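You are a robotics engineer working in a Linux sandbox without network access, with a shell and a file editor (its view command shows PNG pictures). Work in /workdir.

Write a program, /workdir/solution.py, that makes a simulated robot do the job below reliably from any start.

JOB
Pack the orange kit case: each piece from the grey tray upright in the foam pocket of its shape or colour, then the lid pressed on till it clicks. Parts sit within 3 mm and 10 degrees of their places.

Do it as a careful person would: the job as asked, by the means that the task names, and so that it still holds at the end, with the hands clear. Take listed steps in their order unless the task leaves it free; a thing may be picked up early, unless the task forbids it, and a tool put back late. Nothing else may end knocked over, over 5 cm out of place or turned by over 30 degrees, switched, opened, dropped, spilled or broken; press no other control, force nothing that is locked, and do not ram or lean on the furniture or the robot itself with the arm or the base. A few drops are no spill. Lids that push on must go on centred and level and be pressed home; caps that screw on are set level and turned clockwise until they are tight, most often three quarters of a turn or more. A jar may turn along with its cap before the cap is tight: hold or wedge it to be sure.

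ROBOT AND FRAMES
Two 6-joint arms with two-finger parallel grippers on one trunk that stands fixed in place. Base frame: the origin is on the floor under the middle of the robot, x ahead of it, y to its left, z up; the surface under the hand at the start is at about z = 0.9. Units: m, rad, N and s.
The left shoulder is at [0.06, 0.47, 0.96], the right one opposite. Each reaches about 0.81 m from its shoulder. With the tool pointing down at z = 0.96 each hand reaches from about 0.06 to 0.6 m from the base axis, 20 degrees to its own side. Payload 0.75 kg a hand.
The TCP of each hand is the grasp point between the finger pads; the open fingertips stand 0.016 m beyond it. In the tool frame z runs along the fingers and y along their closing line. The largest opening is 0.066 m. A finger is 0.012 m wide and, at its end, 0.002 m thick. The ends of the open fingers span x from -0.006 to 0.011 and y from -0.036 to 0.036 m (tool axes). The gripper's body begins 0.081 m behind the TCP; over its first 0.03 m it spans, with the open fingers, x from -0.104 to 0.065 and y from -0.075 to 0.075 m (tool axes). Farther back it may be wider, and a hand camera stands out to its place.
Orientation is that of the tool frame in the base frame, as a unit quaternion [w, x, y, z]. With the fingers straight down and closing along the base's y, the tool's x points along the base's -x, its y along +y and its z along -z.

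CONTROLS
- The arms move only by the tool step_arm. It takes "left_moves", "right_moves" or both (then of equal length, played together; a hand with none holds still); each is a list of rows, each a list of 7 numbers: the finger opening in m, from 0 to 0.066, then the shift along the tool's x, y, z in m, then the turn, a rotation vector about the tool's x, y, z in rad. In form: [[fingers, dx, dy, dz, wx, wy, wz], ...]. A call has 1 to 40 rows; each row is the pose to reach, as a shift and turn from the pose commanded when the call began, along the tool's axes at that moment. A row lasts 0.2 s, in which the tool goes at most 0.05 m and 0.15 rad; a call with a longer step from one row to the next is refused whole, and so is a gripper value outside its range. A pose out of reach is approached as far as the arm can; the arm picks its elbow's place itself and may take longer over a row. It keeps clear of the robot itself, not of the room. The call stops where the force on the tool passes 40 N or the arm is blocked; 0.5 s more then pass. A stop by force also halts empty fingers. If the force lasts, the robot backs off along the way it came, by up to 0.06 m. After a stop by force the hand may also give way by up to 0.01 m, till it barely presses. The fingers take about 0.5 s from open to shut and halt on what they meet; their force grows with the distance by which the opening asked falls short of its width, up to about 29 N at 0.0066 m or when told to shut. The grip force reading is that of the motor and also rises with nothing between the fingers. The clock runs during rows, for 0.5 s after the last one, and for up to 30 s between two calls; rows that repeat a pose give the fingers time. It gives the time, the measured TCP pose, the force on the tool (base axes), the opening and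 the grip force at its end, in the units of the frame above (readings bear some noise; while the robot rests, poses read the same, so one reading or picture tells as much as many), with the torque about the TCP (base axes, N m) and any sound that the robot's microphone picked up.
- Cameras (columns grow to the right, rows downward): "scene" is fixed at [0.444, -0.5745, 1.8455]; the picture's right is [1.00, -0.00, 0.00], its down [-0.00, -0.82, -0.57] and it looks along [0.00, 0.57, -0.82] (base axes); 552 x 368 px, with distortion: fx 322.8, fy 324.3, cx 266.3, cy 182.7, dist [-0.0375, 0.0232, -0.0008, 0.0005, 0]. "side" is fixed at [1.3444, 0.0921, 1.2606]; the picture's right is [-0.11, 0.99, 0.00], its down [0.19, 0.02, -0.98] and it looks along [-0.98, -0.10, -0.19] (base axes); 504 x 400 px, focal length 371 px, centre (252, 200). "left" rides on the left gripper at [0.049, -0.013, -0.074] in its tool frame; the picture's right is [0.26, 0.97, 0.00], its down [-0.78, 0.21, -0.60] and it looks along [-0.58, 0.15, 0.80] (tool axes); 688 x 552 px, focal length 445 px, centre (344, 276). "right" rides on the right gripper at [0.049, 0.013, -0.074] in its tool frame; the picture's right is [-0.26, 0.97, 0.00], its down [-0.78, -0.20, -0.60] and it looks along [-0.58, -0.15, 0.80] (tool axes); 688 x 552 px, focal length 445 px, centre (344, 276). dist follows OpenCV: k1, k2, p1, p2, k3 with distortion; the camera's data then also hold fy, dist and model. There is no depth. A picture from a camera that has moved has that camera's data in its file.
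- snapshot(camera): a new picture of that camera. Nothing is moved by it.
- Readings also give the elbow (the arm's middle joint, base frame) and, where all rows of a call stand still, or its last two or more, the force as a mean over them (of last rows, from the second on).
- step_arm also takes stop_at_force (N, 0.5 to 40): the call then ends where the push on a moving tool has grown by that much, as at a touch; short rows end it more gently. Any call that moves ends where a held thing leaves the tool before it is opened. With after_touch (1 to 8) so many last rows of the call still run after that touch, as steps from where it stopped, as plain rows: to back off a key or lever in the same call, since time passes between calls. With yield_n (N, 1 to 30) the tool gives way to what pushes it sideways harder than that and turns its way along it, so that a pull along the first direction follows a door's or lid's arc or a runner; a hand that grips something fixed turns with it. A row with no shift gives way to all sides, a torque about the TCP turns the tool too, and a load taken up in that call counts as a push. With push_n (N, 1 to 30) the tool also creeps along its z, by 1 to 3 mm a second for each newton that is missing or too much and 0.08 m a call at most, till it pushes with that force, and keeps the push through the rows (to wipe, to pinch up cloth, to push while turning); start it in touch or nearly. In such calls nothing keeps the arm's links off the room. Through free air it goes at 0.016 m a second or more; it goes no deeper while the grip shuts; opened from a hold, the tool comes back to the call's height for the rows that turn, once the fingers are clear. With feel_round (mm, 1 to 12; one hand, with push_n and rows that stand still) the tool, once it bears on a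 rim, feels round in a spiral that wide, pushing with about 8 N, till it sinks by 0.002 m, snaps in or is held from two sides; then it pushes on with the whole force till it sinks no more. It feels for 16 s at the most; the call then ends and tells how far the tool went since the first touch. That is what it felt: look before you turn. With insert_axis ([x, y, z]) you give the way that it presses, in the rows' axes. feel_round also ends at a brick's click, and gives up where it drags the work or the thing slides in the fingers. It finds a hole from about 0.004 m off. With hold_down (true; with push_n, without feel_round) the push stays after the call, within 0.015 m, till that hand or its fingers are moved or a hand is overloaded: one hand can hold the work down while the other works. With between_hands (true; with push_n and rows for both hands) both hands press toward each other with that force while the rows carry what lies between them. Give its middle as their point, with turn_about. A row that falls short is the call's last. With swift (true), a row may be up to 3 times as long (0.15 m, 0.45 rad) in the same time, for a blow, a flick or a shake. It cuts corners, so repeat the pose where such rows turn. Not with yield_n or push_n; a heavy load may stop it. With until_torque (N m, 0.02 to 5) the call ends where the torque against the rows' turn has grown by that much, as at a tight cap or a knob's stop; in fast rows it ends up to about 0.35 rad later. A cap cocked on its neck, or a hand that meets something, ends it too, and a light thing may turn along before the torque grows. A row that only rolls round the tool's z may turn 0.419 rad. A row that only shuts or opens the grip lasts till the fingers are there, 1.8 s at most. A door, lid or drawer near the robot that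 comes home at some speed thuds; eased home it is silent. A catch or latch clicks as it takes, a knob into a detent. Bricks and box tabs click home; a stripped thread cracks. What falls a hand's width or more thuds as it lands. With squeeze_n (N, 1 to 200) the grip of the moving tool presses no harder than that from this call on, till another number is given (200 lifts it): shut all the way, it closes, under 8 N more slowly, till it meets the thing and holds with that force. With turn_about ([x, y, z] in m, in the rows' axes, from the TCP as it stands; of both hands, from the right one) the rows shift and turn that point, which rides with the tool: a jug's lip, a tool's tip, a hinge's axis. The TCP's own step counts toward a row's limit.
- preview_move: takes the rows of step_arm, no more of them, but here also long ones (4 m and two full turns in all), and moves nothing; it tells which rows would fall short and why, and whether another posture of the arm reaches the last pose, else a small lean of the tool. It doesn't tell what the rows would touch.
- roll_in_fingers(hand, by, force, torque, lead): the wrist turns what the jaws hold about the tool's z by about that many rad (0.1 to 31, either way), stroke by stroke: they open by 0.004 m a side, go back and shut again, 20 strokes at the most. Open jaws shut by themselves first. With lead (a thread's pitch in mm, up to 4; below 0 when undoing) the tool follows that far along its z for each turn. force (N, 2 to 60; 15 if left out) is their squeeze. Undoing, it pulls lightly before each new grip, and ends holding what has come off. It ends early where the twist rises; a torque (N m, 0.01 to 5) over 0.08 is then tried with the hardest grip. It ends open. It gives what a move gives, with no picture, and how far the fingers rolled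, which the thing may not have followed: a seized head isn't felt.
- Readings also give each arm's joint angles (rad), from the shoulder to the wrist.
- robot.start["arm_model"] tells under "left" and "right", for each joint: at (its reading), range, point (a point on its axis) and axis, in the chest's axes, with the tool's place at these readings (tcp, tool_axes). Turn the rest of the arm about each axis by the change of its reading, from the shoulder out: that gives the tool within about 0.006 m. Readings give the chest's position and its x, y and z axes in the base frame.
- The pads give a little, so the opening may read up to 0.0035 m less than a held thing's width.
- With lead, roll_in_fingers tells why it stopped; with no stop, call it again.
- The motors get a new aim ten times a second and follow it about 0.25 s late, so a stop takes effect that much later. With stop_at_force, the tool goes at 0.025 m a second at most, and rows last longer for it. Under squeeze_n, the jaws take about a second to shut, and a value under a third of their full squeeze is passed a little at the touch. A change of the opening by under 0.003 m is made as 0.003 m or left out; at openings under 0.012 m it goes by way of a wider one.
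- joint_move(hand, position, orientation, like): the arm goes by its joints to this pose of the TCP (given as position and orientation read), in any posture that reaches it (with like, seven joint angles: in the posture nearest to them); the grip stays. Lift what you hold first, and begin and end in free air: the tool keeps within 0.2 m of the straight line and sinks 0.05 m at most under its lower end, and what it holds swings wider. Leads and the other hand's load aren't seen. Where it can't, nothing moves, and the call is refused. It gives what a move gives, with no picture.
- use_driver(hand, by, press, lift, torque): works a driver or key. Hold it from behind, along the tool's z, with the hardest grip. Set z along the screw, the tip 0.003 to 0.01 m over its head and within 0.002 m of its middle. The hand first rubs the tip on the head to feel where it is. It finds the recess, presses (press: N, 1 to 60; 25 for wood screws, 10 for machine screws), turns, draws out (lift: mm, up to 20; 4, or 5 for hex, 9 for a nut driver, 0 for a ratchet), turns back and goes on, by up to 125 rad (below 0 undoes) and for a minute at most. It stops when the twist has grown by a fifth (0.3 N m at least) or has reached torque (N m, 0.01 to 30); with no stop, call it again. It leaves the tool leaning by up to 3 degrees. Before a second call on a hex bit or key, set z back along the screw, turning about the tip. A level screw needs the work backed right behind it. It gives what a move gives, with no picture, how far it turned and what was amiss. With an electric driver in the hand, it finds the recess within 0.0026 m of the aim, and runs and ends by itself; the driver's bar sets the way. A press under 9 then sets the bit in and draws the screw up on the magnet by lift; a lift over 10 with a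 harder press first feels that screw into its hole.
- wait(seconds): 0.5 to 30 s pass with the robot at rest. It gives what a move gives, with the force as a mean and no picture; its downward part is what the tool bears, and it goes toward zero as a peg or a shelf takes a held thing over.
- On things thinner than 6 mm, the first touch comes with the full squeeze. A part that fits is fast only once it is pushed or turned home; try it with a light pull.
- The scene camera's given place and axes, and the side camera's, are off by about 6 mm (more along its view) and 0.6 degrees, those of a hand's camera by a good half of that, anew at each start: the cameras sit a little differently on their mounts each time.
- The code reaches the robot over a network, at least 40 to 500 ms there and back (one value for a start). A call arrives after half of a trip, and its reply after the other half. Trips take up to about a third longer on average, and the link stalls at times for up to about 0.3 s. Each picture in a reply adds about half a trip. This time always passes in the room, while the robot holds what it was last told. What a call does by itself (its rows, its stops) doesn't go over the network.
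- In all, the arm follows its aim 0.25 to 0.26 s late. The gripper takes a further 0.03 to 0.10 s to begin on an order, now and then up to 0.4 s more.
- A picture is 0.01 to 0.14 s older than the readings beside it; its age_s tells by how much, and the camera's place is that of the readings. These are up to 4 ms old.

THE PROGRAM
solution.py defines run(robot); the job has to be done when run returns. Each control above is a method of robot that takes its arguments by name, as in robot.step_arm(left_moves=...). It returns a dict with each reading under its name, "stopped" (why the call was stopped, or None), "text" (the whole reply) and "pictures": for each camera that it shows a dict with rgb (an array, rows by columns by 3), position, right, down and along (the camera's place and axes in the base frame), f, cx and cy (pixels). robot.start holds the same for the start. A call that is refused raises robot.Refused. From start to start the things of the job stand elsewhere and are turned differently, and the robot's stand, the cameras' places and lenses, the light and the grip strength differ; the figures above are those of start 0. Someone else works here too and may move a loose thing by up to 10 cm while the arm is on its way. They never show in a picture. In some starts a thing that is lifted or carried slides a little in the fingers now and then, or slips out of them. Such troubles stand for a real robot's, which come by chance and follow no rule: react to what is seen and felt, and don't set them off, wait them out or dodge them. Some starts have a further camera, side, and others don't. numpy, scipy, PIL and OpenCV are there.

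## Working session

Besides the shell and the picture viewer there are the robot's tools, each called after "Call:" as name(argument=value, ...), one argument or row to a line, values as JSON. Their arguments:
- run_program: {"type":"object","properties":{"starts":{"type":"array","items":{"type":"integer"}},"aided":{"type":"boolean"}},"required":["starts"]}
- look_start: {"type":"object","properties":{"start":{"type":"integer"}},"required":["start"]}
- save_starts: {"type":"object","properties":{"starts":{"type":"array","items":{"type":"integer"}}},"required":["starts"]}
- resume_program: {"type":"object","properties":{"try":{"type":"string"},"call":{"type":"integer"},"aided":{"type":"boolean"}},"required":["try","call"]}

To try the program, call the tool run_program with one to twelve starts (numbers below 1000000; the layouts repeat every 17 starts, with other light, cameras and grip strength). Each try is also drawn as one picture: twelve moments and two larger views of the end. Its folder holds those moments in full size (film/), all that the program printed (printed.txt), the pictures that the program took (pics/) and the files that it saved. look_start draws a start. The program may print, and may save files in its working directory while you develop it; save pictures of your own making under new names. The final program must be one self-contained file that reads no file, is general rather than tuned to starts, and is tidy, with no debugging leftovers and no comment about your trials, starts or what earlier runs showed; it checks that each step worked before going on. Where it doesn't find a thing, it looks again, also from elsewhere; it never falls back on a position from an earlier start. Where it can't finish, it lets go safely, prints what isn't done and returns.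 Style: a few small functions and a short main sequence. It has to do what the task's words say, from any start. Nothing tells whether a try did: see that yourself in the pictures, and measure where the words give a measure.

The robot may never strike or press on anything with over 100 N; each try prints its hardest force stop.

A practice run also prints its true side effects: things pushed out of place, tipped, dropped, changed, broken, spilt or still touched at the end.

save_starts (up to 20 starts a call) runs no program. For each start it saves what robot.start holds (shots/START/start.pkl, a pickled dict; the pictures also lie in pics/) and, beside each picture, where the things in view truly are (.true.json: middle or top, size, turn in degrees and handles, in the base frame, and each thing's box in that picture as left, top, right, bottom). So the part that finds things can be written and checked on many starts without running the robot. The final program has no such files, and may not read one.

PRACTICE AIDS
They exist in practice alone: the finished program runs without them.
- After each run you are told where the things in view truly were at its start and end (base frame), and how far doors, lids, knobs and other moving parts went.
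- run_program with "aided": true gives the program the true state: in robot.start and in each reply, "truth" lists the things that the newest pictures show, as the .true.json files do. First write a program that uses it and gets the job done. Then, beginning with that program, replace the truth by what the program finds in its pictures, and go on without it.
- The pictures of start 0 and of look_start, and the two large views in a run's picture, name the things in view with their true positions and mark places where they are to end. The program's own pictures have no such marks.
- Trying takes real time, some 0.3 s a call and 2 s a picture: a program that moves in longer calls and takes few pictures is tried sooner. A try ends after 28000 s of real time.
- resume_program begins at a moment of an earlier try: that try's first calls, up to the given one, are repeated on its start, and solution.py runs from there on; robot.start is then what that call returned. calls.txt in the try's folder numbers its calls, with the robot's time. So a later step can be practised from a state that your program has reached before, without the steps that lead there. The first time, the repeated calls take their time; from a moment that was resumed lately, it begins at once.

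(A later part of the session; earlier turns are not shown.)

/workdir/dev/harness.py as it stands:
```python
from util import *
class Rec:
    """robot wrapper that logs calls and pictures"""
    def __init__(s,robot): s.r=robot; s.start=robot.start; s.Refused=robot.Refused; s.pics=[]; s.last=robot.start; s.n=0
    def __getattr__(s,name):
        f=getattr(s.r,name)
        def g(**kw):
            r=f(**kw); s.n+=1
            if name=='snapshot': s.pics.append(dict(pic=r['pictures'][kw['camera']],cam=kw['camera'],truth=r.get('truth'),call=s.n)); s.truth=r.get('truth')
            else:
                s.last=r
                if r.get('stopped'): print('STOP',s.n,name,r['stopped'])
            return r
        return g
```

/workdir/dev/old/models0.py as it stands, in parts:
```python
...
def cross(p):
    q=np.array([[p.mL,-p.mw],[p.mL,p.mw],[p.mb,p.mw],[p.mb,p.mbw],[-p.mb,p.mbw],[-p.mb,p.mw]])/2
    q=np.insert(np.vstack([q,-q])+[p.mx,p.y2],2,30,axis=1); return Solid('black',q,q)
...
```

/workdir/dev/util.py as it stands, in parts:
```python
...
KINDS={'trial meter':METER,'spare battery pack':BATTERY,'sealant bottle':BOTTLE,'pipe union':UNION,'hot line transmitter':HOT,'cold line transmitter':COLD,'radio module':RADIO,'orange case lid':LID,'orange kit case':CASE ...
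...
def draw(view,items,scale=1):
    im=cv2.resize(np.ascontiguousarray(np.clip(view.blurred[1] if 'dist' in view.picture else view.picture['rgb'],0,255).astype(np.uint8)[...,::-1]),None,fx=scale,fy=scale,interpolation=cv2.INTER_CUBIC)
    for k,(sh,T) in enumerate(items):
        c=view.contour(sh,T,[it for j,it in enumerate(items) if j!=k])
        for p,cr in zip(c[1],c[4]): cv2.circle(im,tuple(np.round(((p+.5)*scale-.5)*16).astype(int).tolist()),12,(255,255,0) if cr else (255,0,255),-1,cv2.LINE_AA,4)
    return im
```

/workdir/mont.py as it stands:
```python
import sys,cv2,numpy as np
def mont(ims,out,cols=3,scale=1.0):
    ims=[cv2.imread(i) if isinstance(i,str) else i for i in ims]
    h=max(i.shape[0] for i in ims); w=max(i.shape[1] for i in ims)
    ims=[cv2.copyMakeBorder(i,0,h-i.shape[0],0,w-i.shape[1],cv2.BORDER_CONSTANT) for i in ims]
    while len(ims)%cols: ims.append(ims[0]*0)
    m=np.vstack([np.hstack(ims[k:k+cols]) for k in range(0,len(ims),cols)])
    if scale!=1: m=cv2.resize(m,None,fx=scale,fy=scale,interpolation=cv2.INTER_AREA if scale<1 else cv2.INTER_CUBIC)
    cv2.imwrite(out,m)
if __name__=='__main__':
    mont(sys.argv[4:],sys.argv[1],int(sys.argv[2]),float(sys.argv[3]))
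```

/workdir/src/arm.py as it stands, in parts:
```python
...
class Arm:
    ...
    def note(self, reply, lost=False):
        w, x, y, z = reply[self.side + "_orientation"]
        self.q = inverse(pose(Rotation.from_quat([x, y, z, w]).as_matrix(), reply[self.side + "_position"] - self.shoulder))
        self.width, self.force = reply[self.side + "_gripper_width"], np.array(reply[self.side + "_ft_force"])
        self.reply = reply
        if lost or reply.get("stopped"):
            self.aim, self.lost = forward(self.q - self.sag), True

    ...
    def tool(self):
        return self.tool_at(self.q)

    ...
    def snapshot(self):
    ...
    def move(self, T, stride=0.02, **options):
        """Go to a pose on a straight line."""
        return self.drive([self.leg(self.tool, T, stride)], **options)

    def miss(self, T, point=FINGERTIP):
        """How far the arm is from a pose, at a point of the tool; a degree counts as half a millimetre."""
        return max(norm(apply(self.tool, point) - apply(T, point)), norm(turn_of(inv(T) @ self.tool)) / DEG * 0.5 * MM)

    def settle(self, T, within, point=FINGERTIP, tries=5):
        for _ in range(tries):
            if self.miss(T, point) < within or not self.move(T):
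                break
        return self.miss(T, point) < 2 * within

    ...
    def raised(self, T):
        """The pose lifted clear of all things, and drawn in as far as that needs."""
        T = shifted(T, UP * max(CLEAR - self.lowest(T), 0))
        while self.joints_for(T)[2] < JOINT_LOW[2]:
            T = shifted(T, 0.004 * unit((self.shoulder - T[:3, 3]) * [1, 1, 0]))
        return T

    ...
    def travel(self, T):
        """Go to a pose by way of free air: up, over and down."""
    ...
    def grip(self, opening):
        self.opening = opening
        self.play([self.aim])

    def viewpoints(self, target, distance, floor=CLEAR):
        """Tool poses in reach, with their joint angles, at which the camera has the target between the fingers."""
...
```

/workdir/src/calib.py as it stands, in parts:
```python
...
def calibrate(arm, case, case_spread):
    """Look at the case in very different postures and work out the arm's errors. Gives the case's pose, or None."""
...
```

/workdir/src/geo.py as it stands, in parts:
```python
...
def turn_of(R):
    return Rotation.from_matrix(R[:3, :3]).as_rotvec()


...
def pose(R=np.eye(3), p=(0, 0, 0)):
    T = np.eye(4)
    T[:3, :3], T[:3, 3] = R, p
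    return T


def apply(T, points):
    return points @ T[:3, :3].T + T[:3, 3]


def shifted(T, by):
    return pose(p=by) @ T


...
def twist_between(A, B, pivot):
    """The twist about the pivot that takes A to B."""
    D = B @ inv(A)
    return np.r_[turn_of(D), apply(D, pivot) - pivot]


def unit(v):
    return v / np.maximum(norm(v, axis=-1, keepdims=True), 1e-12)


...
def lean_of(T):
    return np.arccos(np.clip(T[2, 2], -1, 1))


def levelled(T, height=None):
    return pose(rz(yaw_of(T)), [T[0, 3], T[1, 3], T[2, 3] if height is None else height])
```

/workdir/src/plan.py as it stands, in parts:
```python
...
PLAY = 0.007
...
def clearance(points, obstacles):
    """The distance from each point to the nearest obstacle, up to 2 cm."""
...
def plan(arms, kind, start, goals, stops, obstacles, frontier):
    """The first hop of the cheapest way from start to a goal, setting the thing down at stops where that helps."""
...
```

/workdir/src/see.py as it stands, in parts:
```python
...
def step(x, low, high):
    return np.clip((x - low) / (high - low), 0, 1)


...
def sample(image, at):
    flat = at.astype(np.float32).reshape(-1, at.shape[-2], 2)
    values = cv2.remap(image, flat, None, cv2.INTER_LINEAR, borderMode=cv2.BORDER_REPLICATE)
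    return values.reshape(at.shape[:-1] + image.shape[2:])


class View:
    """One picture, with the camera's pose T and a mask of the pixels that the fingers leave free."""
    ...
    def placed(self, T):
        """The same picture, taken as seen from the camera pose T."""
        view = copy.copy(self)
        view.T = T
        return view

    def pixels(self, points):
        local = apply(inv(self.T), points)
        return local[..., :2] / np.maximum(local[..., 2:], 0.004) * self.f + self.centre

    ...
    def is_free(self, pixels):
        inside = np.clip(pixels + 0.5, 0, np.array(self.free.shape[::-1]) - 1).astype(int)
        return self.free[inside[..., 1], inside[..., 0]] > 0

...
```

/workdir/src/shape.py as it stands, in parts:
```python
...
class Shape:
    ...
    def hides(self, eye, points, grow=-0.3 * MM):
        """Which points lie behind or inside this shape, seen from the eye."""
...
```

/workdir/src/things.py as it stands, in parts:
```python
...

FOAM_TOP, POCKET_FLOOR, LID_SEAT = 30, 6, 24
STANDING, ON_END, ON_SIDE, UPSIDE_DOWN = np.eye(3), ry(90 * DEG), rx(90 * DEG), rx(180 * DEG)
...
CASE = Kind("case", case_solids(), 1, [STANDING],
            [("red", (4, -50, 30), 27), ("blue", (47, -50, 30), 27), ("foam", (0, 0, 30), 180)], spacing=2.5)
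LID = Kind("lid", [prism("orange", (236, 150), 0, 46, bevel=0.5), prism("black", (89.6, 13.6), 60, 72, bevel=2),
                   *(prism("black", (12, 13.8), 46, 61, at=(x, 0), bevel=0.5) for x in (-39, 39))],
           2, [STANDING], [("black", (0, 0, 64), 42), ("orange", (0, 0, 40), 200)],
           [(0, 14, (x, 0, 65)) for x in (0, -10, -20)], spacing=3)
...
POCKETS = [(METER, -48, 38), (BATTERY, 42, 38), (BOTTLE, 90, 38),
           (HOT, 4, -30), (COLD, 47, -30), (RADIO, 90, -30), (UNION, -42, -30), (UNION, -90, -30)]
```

```bash
cd /workdir/src && cat > bench.py <<'E'
from plan import *
# ---------------------------------------------------------------- keeping track of things

GOOD = 0.42


class Thing:
    """A thing of the kit: its pose (None while it is not found) and the last view that showed it."""

    def __init__(self, kind, T=None):
        self.kind, self.T, self.view, self.pocket = kind, T, None, None

    @property
    def centre(self):
        return apply(self.T, self.kind.shape.centre)


def tidy_pose(kind, T):
    """A round thing's pose, spun about its axis so that its y is level."""
    if kind.folds < 24:
        return T
    across = unit(np.cross(UP, T[:3, 2])) if lean_of(T) > 1e-3 else np.array([0, 1.0, 0])
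    across = unit(across - T[:3, 2] * (across @ T[:3, 2]))
    return pose(np.c_[np.cross(across, T[:3, 2]), across, T[:3, 2]], T[:3, 3])


class Bench:
    """The robot's arms and what they know of the things on the table."""

    def __init__(self, robot):
        self.robot, self.arms, self.active = robot, [Arm(robot, side) for side in SHOULDERS], None
        self.case, self.lid = Thing(CASE), Thing(LID)
        self.pieces = [Thing(kind) for kind, _, _ in POCKETS]

    def others(self, *things):
        return [(t.kind.shape, t.T) for t in [self.case, self.lid] + self.pieces if t not in things and t.T is not None]

    def use(self, arm):
        """Send the other arm home before this one moves."""
        if self.active not in (None, arm):
            self.active.travel(self.active.home)
        self.active = arm

    def look(self, target, distance, arms=None, about=None, unlike=None):
        """A picture of a target from the best viewpoint, unlike an earlier view if one is given; None if none is in reach."""
        best = np.inf, None, None
        for arm in arms or self.arms:
            poses, q = arm.viewpoints(target, distance)
            eyes = (poses @ arm.camera)[:, :3, 3]
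            rays = unit(eyes - target)
            cost = 0.15 * norm(q - arm.q, axis=1) + 2 * abs(rays[:, 2] - 0.88) + 0.4 * (arm is not self.active)
            for shape, T in self.others(about) if about in self.pieces else ():
                cost += 0.3 * shape.hides(apply(inv(T), target - 0.01 * UP), apply(inv(T), eyes), 0.004) * (shape.radius < 0.1)
            if unlike is not None:
                cost += step(rays @ unit(unlike.T[:3, 3] - target), np.cos(0.6), 1)
            if len(cost) and cost.min() < best[0]:
                best = cost.min(), arm, poses[cost.argmin()]
        if (arm := best[1]) is None:
            return self.look(target, distance + 0.05, None, about, unlike) if distance < 0.4 else None
        self.use(arm)
        arm.opening = OPEN
        arm.travel(best[2])
        return arm.snapshot()

    def spot(self, thing, view):
        """The best match of a thing in a view that is not some other thing already known; None if there is none."""
        others, kind = self.others(thing), thing.kind
        for rests in (kind.rests[:1], kind.rests[1:]):
            for match in spot(view, kind, rests, TABLE + 0.002, others):
                taken = clearance(apply(match.T, kind.shape.centre)[None], others)[0] < 0.004
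                if match.quality > GOOD and match.count > 100 and not taken:
                    return match
        return None

    def search(self, near, things):
        """Look over the table, outward from a place, until these things are found."""
        places = np.array([(x, y, TABLE + 0.02) for x in np.arange(-0.17, 0.2, 0.04) + self.case.T[0, 3]
                           for y in np.arange(-0.56, 0.57, 0.04)])
        looks, view = np.zeros(len(places)), None
        for _ in range(30):
            missing = [thing for thing in things if thing.T is None]
            if not missing:
                return True
            target = places[(norm(places - near, axis=1) + 0.2 * looks).argmin()]
            looks += norm(places - target, axis=1) < 0.05
            if (view := self.look(target, 0.32, unlike=view)) is None:
                continue
            looks += np.all([view.is_free(view.pixels(places + [0.025 * x, 0.025 * y, 0.02 * x * y]))
                             for x in (-1, 1) for y in (-1, 1)], axis=0) & (norm(places - target, axis=1) < 0.2)
            for thing in missing:
                if match := self.spot(thing, view):
                    thing.T, thing.view = match.T, view
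                    print("DBG found", thing.kind.name, thing.centre / MM, round(lean_of(thing.T) / DEG), round(match.quality, 2), match.count)
        return False

    def locate(self, thing, arm=None):
        """Look at a thing until two views agree on its pose; search for it if it is not where it was."""
        shape, near = thing.kind.shape, self.arms[0].home[:3, 3]
        spread = [0.05, 0.05, 0.1, 0.006, 0.006, 0.003]
        for _ in range(6):
            if thing.T is None and not self.search(near, [thing]):
                return False
            near, others = thing.centre, self.others(thing)
            view = self.look(near, 0.14 + shape.radius, arm and [arm], thing, thing.view)
            match = view and fit([view], shape, thing.T, spread, others, 20)
            if view and match.quality < GOOD + 0.05:
                match = self.spot(thing, view)
            if not match:
                thing.T = thing.view = None
                continue
            views = [v for v in (thing.view, view) if v]
            both = fit(views, shape, match.T, spread, others, 8)
            print("DBG locate", thing.kind.name, round(match.quality, 2), round(both.quality, 2), both.count, apply(both.T, shape.centre) / MM, (lean_of(both.T) / DEG).round(1))
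            thing.T, thing.view = match.T, view
            if len(views) == 2 and both.quality > 0.8 * match.quality:
                if lean_of(both.T) < 3 * DEG and thing is not self.lid:
                    both = fit(views, shape, levelled(both.T), [1e-4, 1e-4] + spread[2:], others)
                thing.T = tidy_pose(thing.kind, both.T)
                return True
        return False
E
cat > handle.py <<'E'
from bench import *
# ---------------------------------------------------------------- picking up and setting down

def held_pose(arm, kind, expected):
    """The pose in the tool's frame of the thing between the fingers, as the hand's camera sees it."""
    view = arm.snapshot()
    match = fit([view.placed(arm.camera)], kind.shape, expected, [0.01, 0.08, 0.02, 0.004, 0.001, 0.004],
                reach=24, pivot=np.array([0.003, 0, 0.005]))
    print("DBG held", kind.name, round(match.quality, 2), match.count, twist_between(expected, match.T, np.array([0.003, 0, 0.005])) / ([DEG] * 3 + [MM] * 3))
    return match, view


def pick(bench, thing, hop):
    """Take a thing and lift it; its pose in the tool's frame, or None if the fingers came up empty."""
    arm, above = hop.arm, shifted(hop.pick, 0.035 * UP)
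    bench.use(arm)
    arm.opening = min(hop.width + 2 * PLAY, OPEN)
    arm.travel(above)
    arm.settle(above, 3 * MM)
    arm.move(hop.pick, 0.01, free=False)
    print("DBG pick miss", (apply(arm.tool, FINGERTIP) - apply(hop.pick, FINGERTIP)) / MM)
    if arm.miss(hop.pick) < 7 * MM:
        arm.settle(hop.pick, 2 * MM, tries=3)
        arm.grip(0)
    held = inv(arm.tool) @ thing.T
    print("DBG grip", arm.width, hop.width, arm.reply[arm.side + "_grip_force"], (apply(arm.tool, FINGERTIP) - apply(hop.pick, FINGERTIP)) / MM)
    if arm.opening > 0 or not -0.005 < arm.width - hop.width < 0.004:
        arm.grip(min(max(hop.width, arm.width) + 2 * PLAY, OPEN))
        arm.move(above, free=False)
        return None
    arm.load = apply(held, thing.kind.shape.corners[::4] if thing.kind.folds == 24 else thing.kind.shape.corners)
    arm.move(arm.raised(arm.tool), 0.015)
    return held
E
cd ../dev && cat >> harness.py <<'E'
import copyreg,traceback,os
def _mk(picture,T,free,q):
    v=View(picture); v.T=T; v.free=free; v.q=q; return v
copyreg.pickle(View,lambda v:(_mk,(v.picture,v.T,v.free,getattr(v,'q',None))))
import things as _th
_K={k.name:k for k in vars(_th).values() if isinstance(k,Kind)}
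def _kind(n): return _K[n]
copyreg.pickle(Kind,lambda k:(_kind,(k.name,)))
CUR=[None]
def _rec(): return CUR[0]
copyreg.pickle(Rec,lambda r:(_rec,()))
def checkpoint(robot,name,state):
    pickle.dump((robot.n,state),open(f'ck_{name}.pkl','wb')); print('CK',name,'call',robot.n,'t',robot.last['time_s'])
def restore(robot,path):
    CUR[0]=robot; robot.n,state=pickle.load(open('/workdir/runs/'+path,'rb')); return state
def tr(robot,kind,near):
    t=[t for t in robot.truth or [] if KINDS.get(t['name']) is kind]
    if not t: return None
    t=min(t,key=lambda t:norm(t['centre']-near)); return np.array(t['centre'])*1000,t['yaw'],t['tilt']
def save(name,view,items,scale=1): cv2.imwrite(f'{name}.png',draw(view,items,scale))
E
cat > ../solution.py <<'E'
import sys; sys.path.insert(0,'/workdir/dev')
from harness import *
from handle import *
def run(robot):
    robot=Rec(robot); t0=time.time(); b=Bench(robot)
    v=View(robot.start['pictures']['scene'])
    for t in (b.case,b.lid): t.T=levelled(spot(v,t.kind,t.kind.rests,TABLE)[0].T,TABLE)
    for a,sp in zip(b.arms[::-1],(.01,.0002)):
        b.use(a); b.case.T=calibrate(a,b.case.T,sp)
    print(time.time()-t0); checkpoint(robot,'cal',b)
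    print(b.search(b.arms[0].home[:3,3],b.pieces)); print(time.time()-t0); checkpoint(robot,'survey',b)
    p=b.pieces[3]; a=b.arms[0]
    b.locate(p,a); print(p.centre/MM,tr(robot,p.kind,p.centre))
    goal=b.case.T@pose(p=np.array([4,-30,16])*MM)
    hop=plan(b.arms,p.kind,p.T,[goal],[],b.others(p),b.case.T[0,3]+.08)
    held=pick(b,p,hop); m,v=held_pose(a,p.kind,held); save('held',v.placed(a.camera),[(p.kind.shape,m.T)])
    hover=shifted(hop.place,.020*UP)@inv(m.T)
    a.travel(hover); foot=m.T[:3,3]; a.settle(hover,1.5*MM,foot); print('hover',(apply(a.tool,foot)-apply(hover,foot))/MM)
    m,v=held_pose(a,p.kind,m.T); c=fit([v],CASE.shape,b.case.T,[.002,.002,.01,.003,.003,.001],[(p.kind.shape,a.tool@m.T)]); print('case',c.quality,c.count,twist_between(b.case.T,c.T,goal[:3,3])/([DEG]*3+[MM]*3))
    save('hover',v,[(p.kind.shape,a.tool@m.T),(CASE.shape,c.T)])
    checkpoint(robot,'hover',(b,m.T,hop)); print(time.time()-t0)
    pickle.dump(robot.pics,open('pics.pkl','wb'))
E
```

```text
(no output)
```

Call:
run_program(
  starts=[0],
  aided=true,
)

```text
start 0: the program ran to its end; ended at 127 s after 55 calls; force stops 0; side effects: tc hot is still touched; picture: runs/009_start0/film.png
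truly, at the start (base frame, m): trial meter middle [0.52, 0.402, 0.927], turned -90.0 degrees; spare battery pack middle [0.423, 0.212, 0.929], turned 16.0 degrees; sealant bottle middle [0.364, 0.484, 0.926], turned 164.0 degrees; pipe union middle [0.488, 0.303, 0.927], turned 18.0 degrees; pipe union middle [0.425, 0.36, 0.927], turned 96.0 degrees; hot line transmitter middle [0.523, 0.246, 0.93], turned 139.0 degrees; cold line transmitter middle [0.461, 0.458, 0.93], turned 98.0 degrees; radio module middle [0.43, 0.41, 0.93], turned 149.0 degrees; orange case lid middle [0.541, -0.264, 0.938], turned 63.0 degrees; kit goods tray middle [0.475, 0.332, 0.905], turned -90.0 degrees; flash button middle [0.627, -0.543, 0.943], slid to -0.0 (shut 0.0, open 0.002); orange kit case middle [0.515, 0.02, 0.915], turned -90.0 degrees; programmer lid middle [0.7, -0.5, 0.959], turned to -0.0 degrees (shut 0.0, open 105.0)
truly, at the end (base frame, m): trial meter middle [0.52, 0.402, 0.927], turned -90.0 degrees; spare battery pack middle [0.423, 0.212, 0.929], turned 17.0 degrees; sealant bottle middle [0.364, 0.484, 0.926], turned 164.0 degrees; pipe union middle [0.488, 0.303, 0.927], turned 18.0 degrees; pipe union middle [0.425, 0.36, 0.927], turned 96.0 degrees; hot line transmitter middle [0.484, 0.015, 0.963], turned 124.0 degrees; cold line transmitter middle [0.461, 0.458, 0.93], turned 98.0 degrees; radio module middle [0.43, 0.41, 0.93], turned 149.0 degrees; orange case lid middle [0.541, -0.264, 0.938], turned 63.0 degrees; orange kit case middle [0.515, 0.02, 0.915], turned -90.0 degrees; display lens middle [0.678, -0.138, 0.904], turned 145.0 degrees; white probe lead middle [0.744, -0.014, 0.905]; brass check valve middle [0.755, 0.15, 0.925], turned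 92.0 degrees; grey printed turbine body middle [0.781, -0.057, 0.921], turned 96.0 degrees; printed meter cover middle [0.715, 0.223, 0.928], turned 3.0 degrees; circuit board middle [0.771, -0.125, 0.906], turned 0.0 degrees
truly, parts that move: flash button slides from 0 (shut) to 2 (open) mm: -0 at the start, -0 to -0 on the way, -0 at the end; programmer lid turns from 0 (shut) to 105 (open) degrees: -0 at the start, -0 to -0 on the way, -0 at the end; brass union nut turns from 0 (shut) to 360 (open) degrees: 0 at the start, 0 to 0 on the way, 0 at the end; back nuts drawer slides from 0 (shut) to 105 (open) mm: 0 at the start, 0 to 0 on the way, 0 at the end; spacers drawer slides from 0 (shut) to 105 (open) mm: 0 at the start, 0 to 0 on the way, 0 at the end
DBG calibrate right 6 0.83 [ 0.1  0.2 -0.1 -1.  -0.7  1.3] [0.2 0.2 0.9] [-0.2 -0.1  0. ] [ 0.8  0.6 -3.8] [ 0.7  0.  -2.1] [520.5  18.1]
DBG calibrate left 6 1.15 [-0.2  0.2  0.1  1.8  1.6 -0.3] [ 9.5 -5.7  0.6] [ 0.1 -0.4 -0. ] [-1.8 -1.7 -0.7] [-2.  -2.  -0.3] [520.5  18.1]
94.77635312080383
CK cal call 33 t 85.4
DBG found meter [525.2 400.4 924. ] 1 0.67 172
DBG found cold transmitter [466.5 458.4 926.7] 0 0.62 254
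DBG found radio [434.1 408.1 928.5] 1 0.65 175
DBG found union [429.2 358.4 925.1] 0 0.51 252
DBG found battery [426.6 206.7 922.8] 0 0.7 198
DBG found sealant [368.  482.3 927.2] 1 0.54 374
DBG found union [491.9 298.7 925.6] 0 0.6 110
DBG found hot transmitter [530.  239.  927.7] 0 0.71 223
True
115.84138894081116
CK survey call 41 t 100.9
DBG locate hot transmitter 0.59 0.55 474 [527.9 244.  929.4] 0.3
[527.9 244.1 929.5] (array([523., 246., 930.]), 139.0, 0)
DBG pick miss [ 0.8 -1.8 -0.4]
DBG grip 0.0226 0.021 28.5 [ 1.7 -2.2 -0.6]
DBG held hot transmitter 0.58 189 [ 0.  -0.8  0.2  0.2 -0.8 -1. ]
hover [-0.3  0.1  1.4]
DBG held hot transmitter 0.32 189 [-0.  -0.6 -0.1  0.2 -0.1 -0.7]
case 0.8018404155052042 423 [ 0.   0.  -0.   0.3  0.4 -0.1]
CK hover call 55 t 126.7
146.4512438774109
```

```bash
cd /workdir && python mont.py v/a.png 2 1 runs/009_start0/held.png runs/009_start0/hover.png
```

```text
(no output)
```

View /workdir/v/a.png

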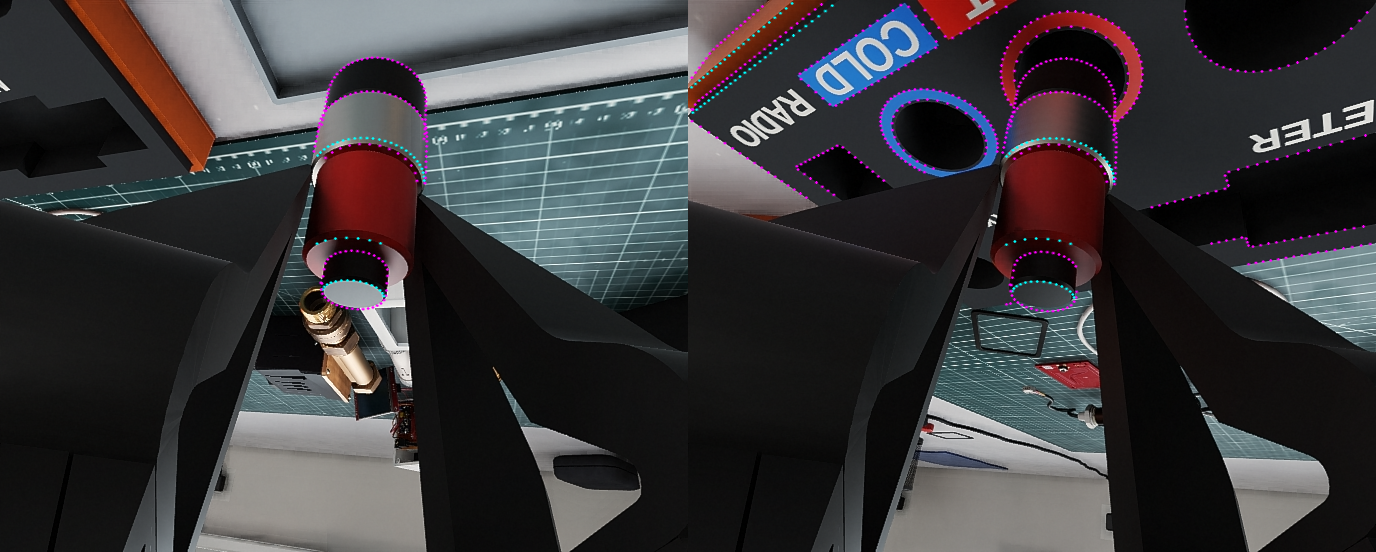

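```bash
cd /workdir && cat > solution.py <<'E'
import sys; sys.path.insert(0,'/workdir/dev')
from harness import *
from handle import *
def run(robot):
    robot=Rec(robot); t0=time.time(); b,held,hop=restore(robot,'009_start0/ck_hover.pkl'); a=b.arms[0]; foot=held[:3,3]
    for n,off in enumerate([(2.5,0),(0,-2.5),(-2.5,2.5),(0,0)]):
        pocket=apply(b.case.T,np.array([4,-30,30])*MM)
        want=pose(hop.place[:3,:3],pocket+[off[0]*MM,off[1]*MM,.003])@inv(held)
        a.travel(shifted(want,.004*UP)) if a.lost else None
        a.settle(want,1.2*MM,foot); print('before',(apply(a.tool,foot)-pocket)/MM,a.force); ts=robot.last['time_s']
        axis=a.aim[:3,:3].T@-UP
        r=robot.step_arm(left_moves=[[0,0,0,0,0,0,0]]*5,push_n=10,feel_round=5,insert_axis=axis.tolist()); a.note(r,lost=True)
        print('after',(apply(a.tool,foot)-pocket)/MM,turn_of(a.tool@inv(want))/DEG,a.force,r['time_s']-ts,r['stopped'])
        print([l for l in r['text'].split('\n') if not l.startswith(('left_','right_','chest','time'))] if n else r['text'])
        a.note(robot.wait(seconds=1)); print('wait',(apply(a.tool,foot)-pocket)/MM,a.force)
        v=a.snapshot(); c=fit([v],CASE.shape,b.case.T,[.002,.002,.02,.005,.005,.001],[(HOT.shape,a.tool@held)],reach=20)
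        print('case',round(c.quality,2),twist_between(b.case.T,c.T,pocket)/([DEG]*3+[MM]*3),tr(robot,HOT,pocket)); b.case.T=levelled(c.T,TABLE)
        a.move(shifted(a.tool,.035*UP),.01,free=False); print('up',(apply(a.tool,foot)-pocket)/MM)
E
```

```text
(no output)
```

Call:
resume_program(
  try="009_start0",
  call=55,
  aided=true,
)

```text
start 0: the program ran to its end; ended at 229 s after 41 calls; force stops 0; side effects: tc hot is still touched; picture: runs/010_start0/film.png
truly, at the start (base frame, m): trial meter middle [0.52, 0.402, 0.927], turned -90.0 degrees; spare battery pack middle [0.423, 0.212, 0.929], turned 16.0 degrees; sealant bottle middle [0.364, 0.484, 0.926], turned 164.0 degrees; pipe union middle [0.488, 0.303, 0.927], turned 18.0 degrees; pipe union middle [0.425, 0.36, 0.927], turned 96.0 degrees; hot line transmitter middle [0.523, 0.246, 0.93], turned 139.0 degrees; cold line transmitter middle [0.461, 0.458, 0.93], turned 98.0 degrees; radio module middle [0.43, 0.41, 0.93], turned 149.0 degrees; orange case lid middle [0.541, -0.264, 0.938], turned 63.0 degrees; kit goods tray middle [0.475, 0.332, 0.905], turned -90.0 degrees; flash button middle [0.627, -0.543, 0.943], slid to -0.0 (shut 0.0, open 0.002); orange kit case middle [0.515, 0.02, 0.915], turned -90.0 degrees; programmer lid middle [0.7, -0.5, 0.959], turned to -0.0 degrees (shut 0.0, open 105.0)
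truly, at the end (base frame, m): trial meter middle [0.52, 0.402, 0.927], turned -90.0 degrees; spare battery pack middle [0.423, 0.212, 0.929], turned 17.0 degrees; sealant bottle middle [0.364, 0.484, 0.926], turned 164.0 degrees; pipe union middle [0.488, 0.303, 0.927], turned 18.0 degrees; pipe union middle [0.425, 0.36, 0.927], turned 96.0 degrees; hot line transmitter middle [0.481, 0.013, 0.967], turned 124.0 degrees; cold line transmitter middle [0.461, 0.458, 0.93], turned 98.0 degrees; radio module middle [0.43, 0.41, 0.93], turned 149.0 degrees; orange case lid middle [0.541, -0.264, 0.938], turned 63.0 degrees; orange kit case middle [0.512, 0.017, 0.915], turned -90.0 degrees; display lens middle [0.678, -0.138, 0.904], turned 145.0 degrees; white probe lead middle [0.744, -0.014, 0.905]; brass check valve middle [0.755, 0.15, 0.925], turned 92.0 degrees; grey printed turbine body middle [0.781, -0.057, 0.921], turned 96.0 degrees; printed meter cover middle [0.715, 0.223, 0.928], turned 3.0 degrees; circuit board middle [0.771, -0.125, 0.906], turned 0.0 degrees
truly, parts that move: flash button slides from 0 (shut) to 2 (open) mm: -0 at the start, -0 to -0 on the way, -0 at the end; programmer lid turns from 0 (shut) to 105 (open) degrees: -0 at the start, -0 to -0 on the way, -0 at the end; hand pump plunger slides from 0 (shut) to 35 (open) mm: -0 at the start, -0 to -0 on the way, -0 at the end; brass union nut turns from 0 (shut) to 360 (open) degrees: 0 at the start, 0 to 0 on the way, 0 at the end; back nuts drawer slides from 0 (shut) to 105 (open) mm: 0 at the start, 0 to 0 on the way, 0 at the end; spacers drawer slides from 0 (shut) to 105 (open) mm: 0 at the start, 0 to 0 on the way, 0 at the end
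, 1.2618]
left joints allow a turn about the tool's z of: [2.967, -2.967]
the left tool went since the first touch: [-0.0012, 0.0006, -0.0206]
chest position: [-0.0003, -0.0, 0.96]
chest axes: [[1.0, 0.0, 0.0001], [0.0, 1.0, 0.0], [-0.0001, 0.0, 1.0]]
stopped in row 5 (left hand): it sank and bears again, or is held from two sides; the commanded pose is now the measured one
wait [  4.7  -3.3 -19.9] [ 0.  -0.6  1.7]
case 0.77 [-0.   0.   0.   3.3 -2.6 -0.2] (array([489.,  13., 936.]), 123.0, 0)
up [ 3.8 -2.4 12.3]
before [ 0.8 -1.7  3. ] [ 5.2 -3.2 -0.3]
STOP 69 step_arm stopped in row 5 (left hand): it sank and bears again, or is held from two sides; the commanded pose is now the measured one
after [  1.1  -2.3 -19.8] [-1.8 -1.6 -0. ] [ 0.4 -0.5  3. ] 5.199999999999989 stopped in row 5 (left hand): it sank and bears again, or is held from two sides; the commanded pose is now the measured one
["left joints allow a turn about the tool's z of: [2.967, -2.967]", 'the left tool went since the first touch: [-0.0001, -0.0002, -0.0077]', 'stopped in row 5 (left hand): it sank and bears again, or is held from two sides; the commanded pose is now the measured one']
wait [  1.3  -2.3 -19.8] [-0.1  1.1  1.4]
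case 0.78 [ 0.   0.   0.   0.7 -1.2 -0.1] (array([489.,  11., 936.]), 124.0, 1)
up [ 0.6 -1.1 17. ]
before [-2.   2.2  1.8] [-1.6  1.5 -0.4]
after [ -1.1   0.6 -20.3] [-1.5 -0.9 -1.1] [-7.6  5.4  9. ] 18.599999999999994 None
["left joints allow a turn about the tool's z of: [2.967, -2.967]", 'the left tool went since the first touch: [-0.0011, 0.0016, -0.0003]']
wait [ -0.8   0.6 -20.4] [-6.9  4.4  9.5]
case 0.76 [ 0.   0.1 -0.2 -1.9  1.  -0.7] (array([488.,  12., 936.]), 123.0, 1)
up [3.7 7.9 3.6]
before [ 0.5 -1.7  6.6] [ 1.1 -0.4 -1.5]
STOP 93 step_arm stopped in row 5 (left hand): it sank and bears again, or is held from two sides; the commanded pose is now the measured one
after [ -4.2  -1.3 -20.2] [-2.4 -3.  -0.1] [-0.4  1.3  1.1] 17.5 stopped in row 5 (left hand): it sank and bears again, or is held from two sides; the commanded pose is now the measured one
["left joints allow a turn about the tool's z of: [2.967, -2.967]", 'the left tool went since the first touch: [-0.0081, 0.0041, -0.0205]', 'stopped in row 5 (left hand): it sank and bears again, or is held from two sides; the commanded pose is now the measured one']
wait [ -4.3  -1.3 -20.1] [0.2 0.8 0.1]
case 0.77 [ 0.   0.  -0.1 -4.7 -0.3 -0.3] (array([482.,  12., 936.]), 124.0, 0)
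up [-4.9  0.2 10.5]
```

```bash
cd /workdir/src && sed -i 's/FOAM_TOP, POCKET_FLOOR, LID_SEAT = 30, 6, 24/FOAM_TOP, POCKET_FLOOR, LID_SEAT = 30, 10, 24/' things.py && cat >> find.py <<'E'


def bare_table(view, case):
    """Points of the table on the robot's side of the case, each with the radius of bare table round it."""
    cell = 0.004
    x, y = np.meshgrid(np.arange(-0.26, 0, cell), np.arange(-0.26, 0.26, cell), indexing="ij")
    points = np.stack([x + case[0, 3], y + case[1, 3], np.full(x.shape, TABLE)], -1)
    pixels = view.pixels(points)
    light = np.log(sample(view.blurred[1], pixels).min(-1) + 10)
    smooth = np.hypot(*np.gradient(light)) < 0.1
    bare = smooth & view.is_free(pixels) & (light > np.percentile(light, 85) - 0.6)
    _, patches = cv2.connectedComponents(np.pad(bare, 1).astype(np.uint8), connectivity=4)
    beside = patches[1:-1, 1:-1][(abs(x + 0.11) < 0.02) & (abs(y) < 0.1)]
    radius = cv2.distanceTransform(((patches > 0) & (patches == np.bincount(beside).argmax())).astype(np.uint8), cv2.DIST_L2, 5)
    return points.reshape(-1, 3), radius[1:-1, 1:-1].ravel() * cell
E
cd ../dev && cat > u5.py <<'E'
from util import *
ims=[]
for s in range(17):
    r=pickle.load(open(f'../shots/{s}/start.pkl','rb')); v=View(r['pictures']['scene']); m=spot(v,CASE,CASE.rests,TABLE)[0]
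    c=levelled(m.T,TABLE); v=v.placed(c@inv(m.T)@v.T); P,R=bare_table(v,c); P=P.reshape(65,-1,3); R=R.reshape(65,-1)
    im=sample(v.blurred[1],v.pixels(P)).clip(0,255).astype(np.uint8)[...,::-1].copy(); im[R>0,0]//=2; im[R>.03,2]//=2
    k=np.unravel_index((R-.1*abs(P[...,1]-c[1,3])).argmax(),R.shape); print(s,(P[k]-c[:3,3])[:2]/MM,round(R[k]/MM),end='; ')
    ims.append(im)
mont(ims,'../v/a.png',5,2)
E
python u5.py
```

```text
0 [-140.    0.] 60; 1 [-144.    0.] 56; 2 [-144.    0.] 56; 3 [-148.    0.] 52; 4 [-152.    0.] 48; 5 [-152.   36.] 48; 6 [-132. -172.] 68; 7 [-148.    0.] 56; 8 [-144.    0.] 53; 9 [-144.    8.] 52; 10 [-128. -192.] 72; 11 [-140.  -32.] 60; 12 [-152.    0.] 44; 13 [-124. -188.] 73; 14 [-144.    0.] 56; 15 [-148.    0.] 52; 16 [-148.    0.] 52; 
```

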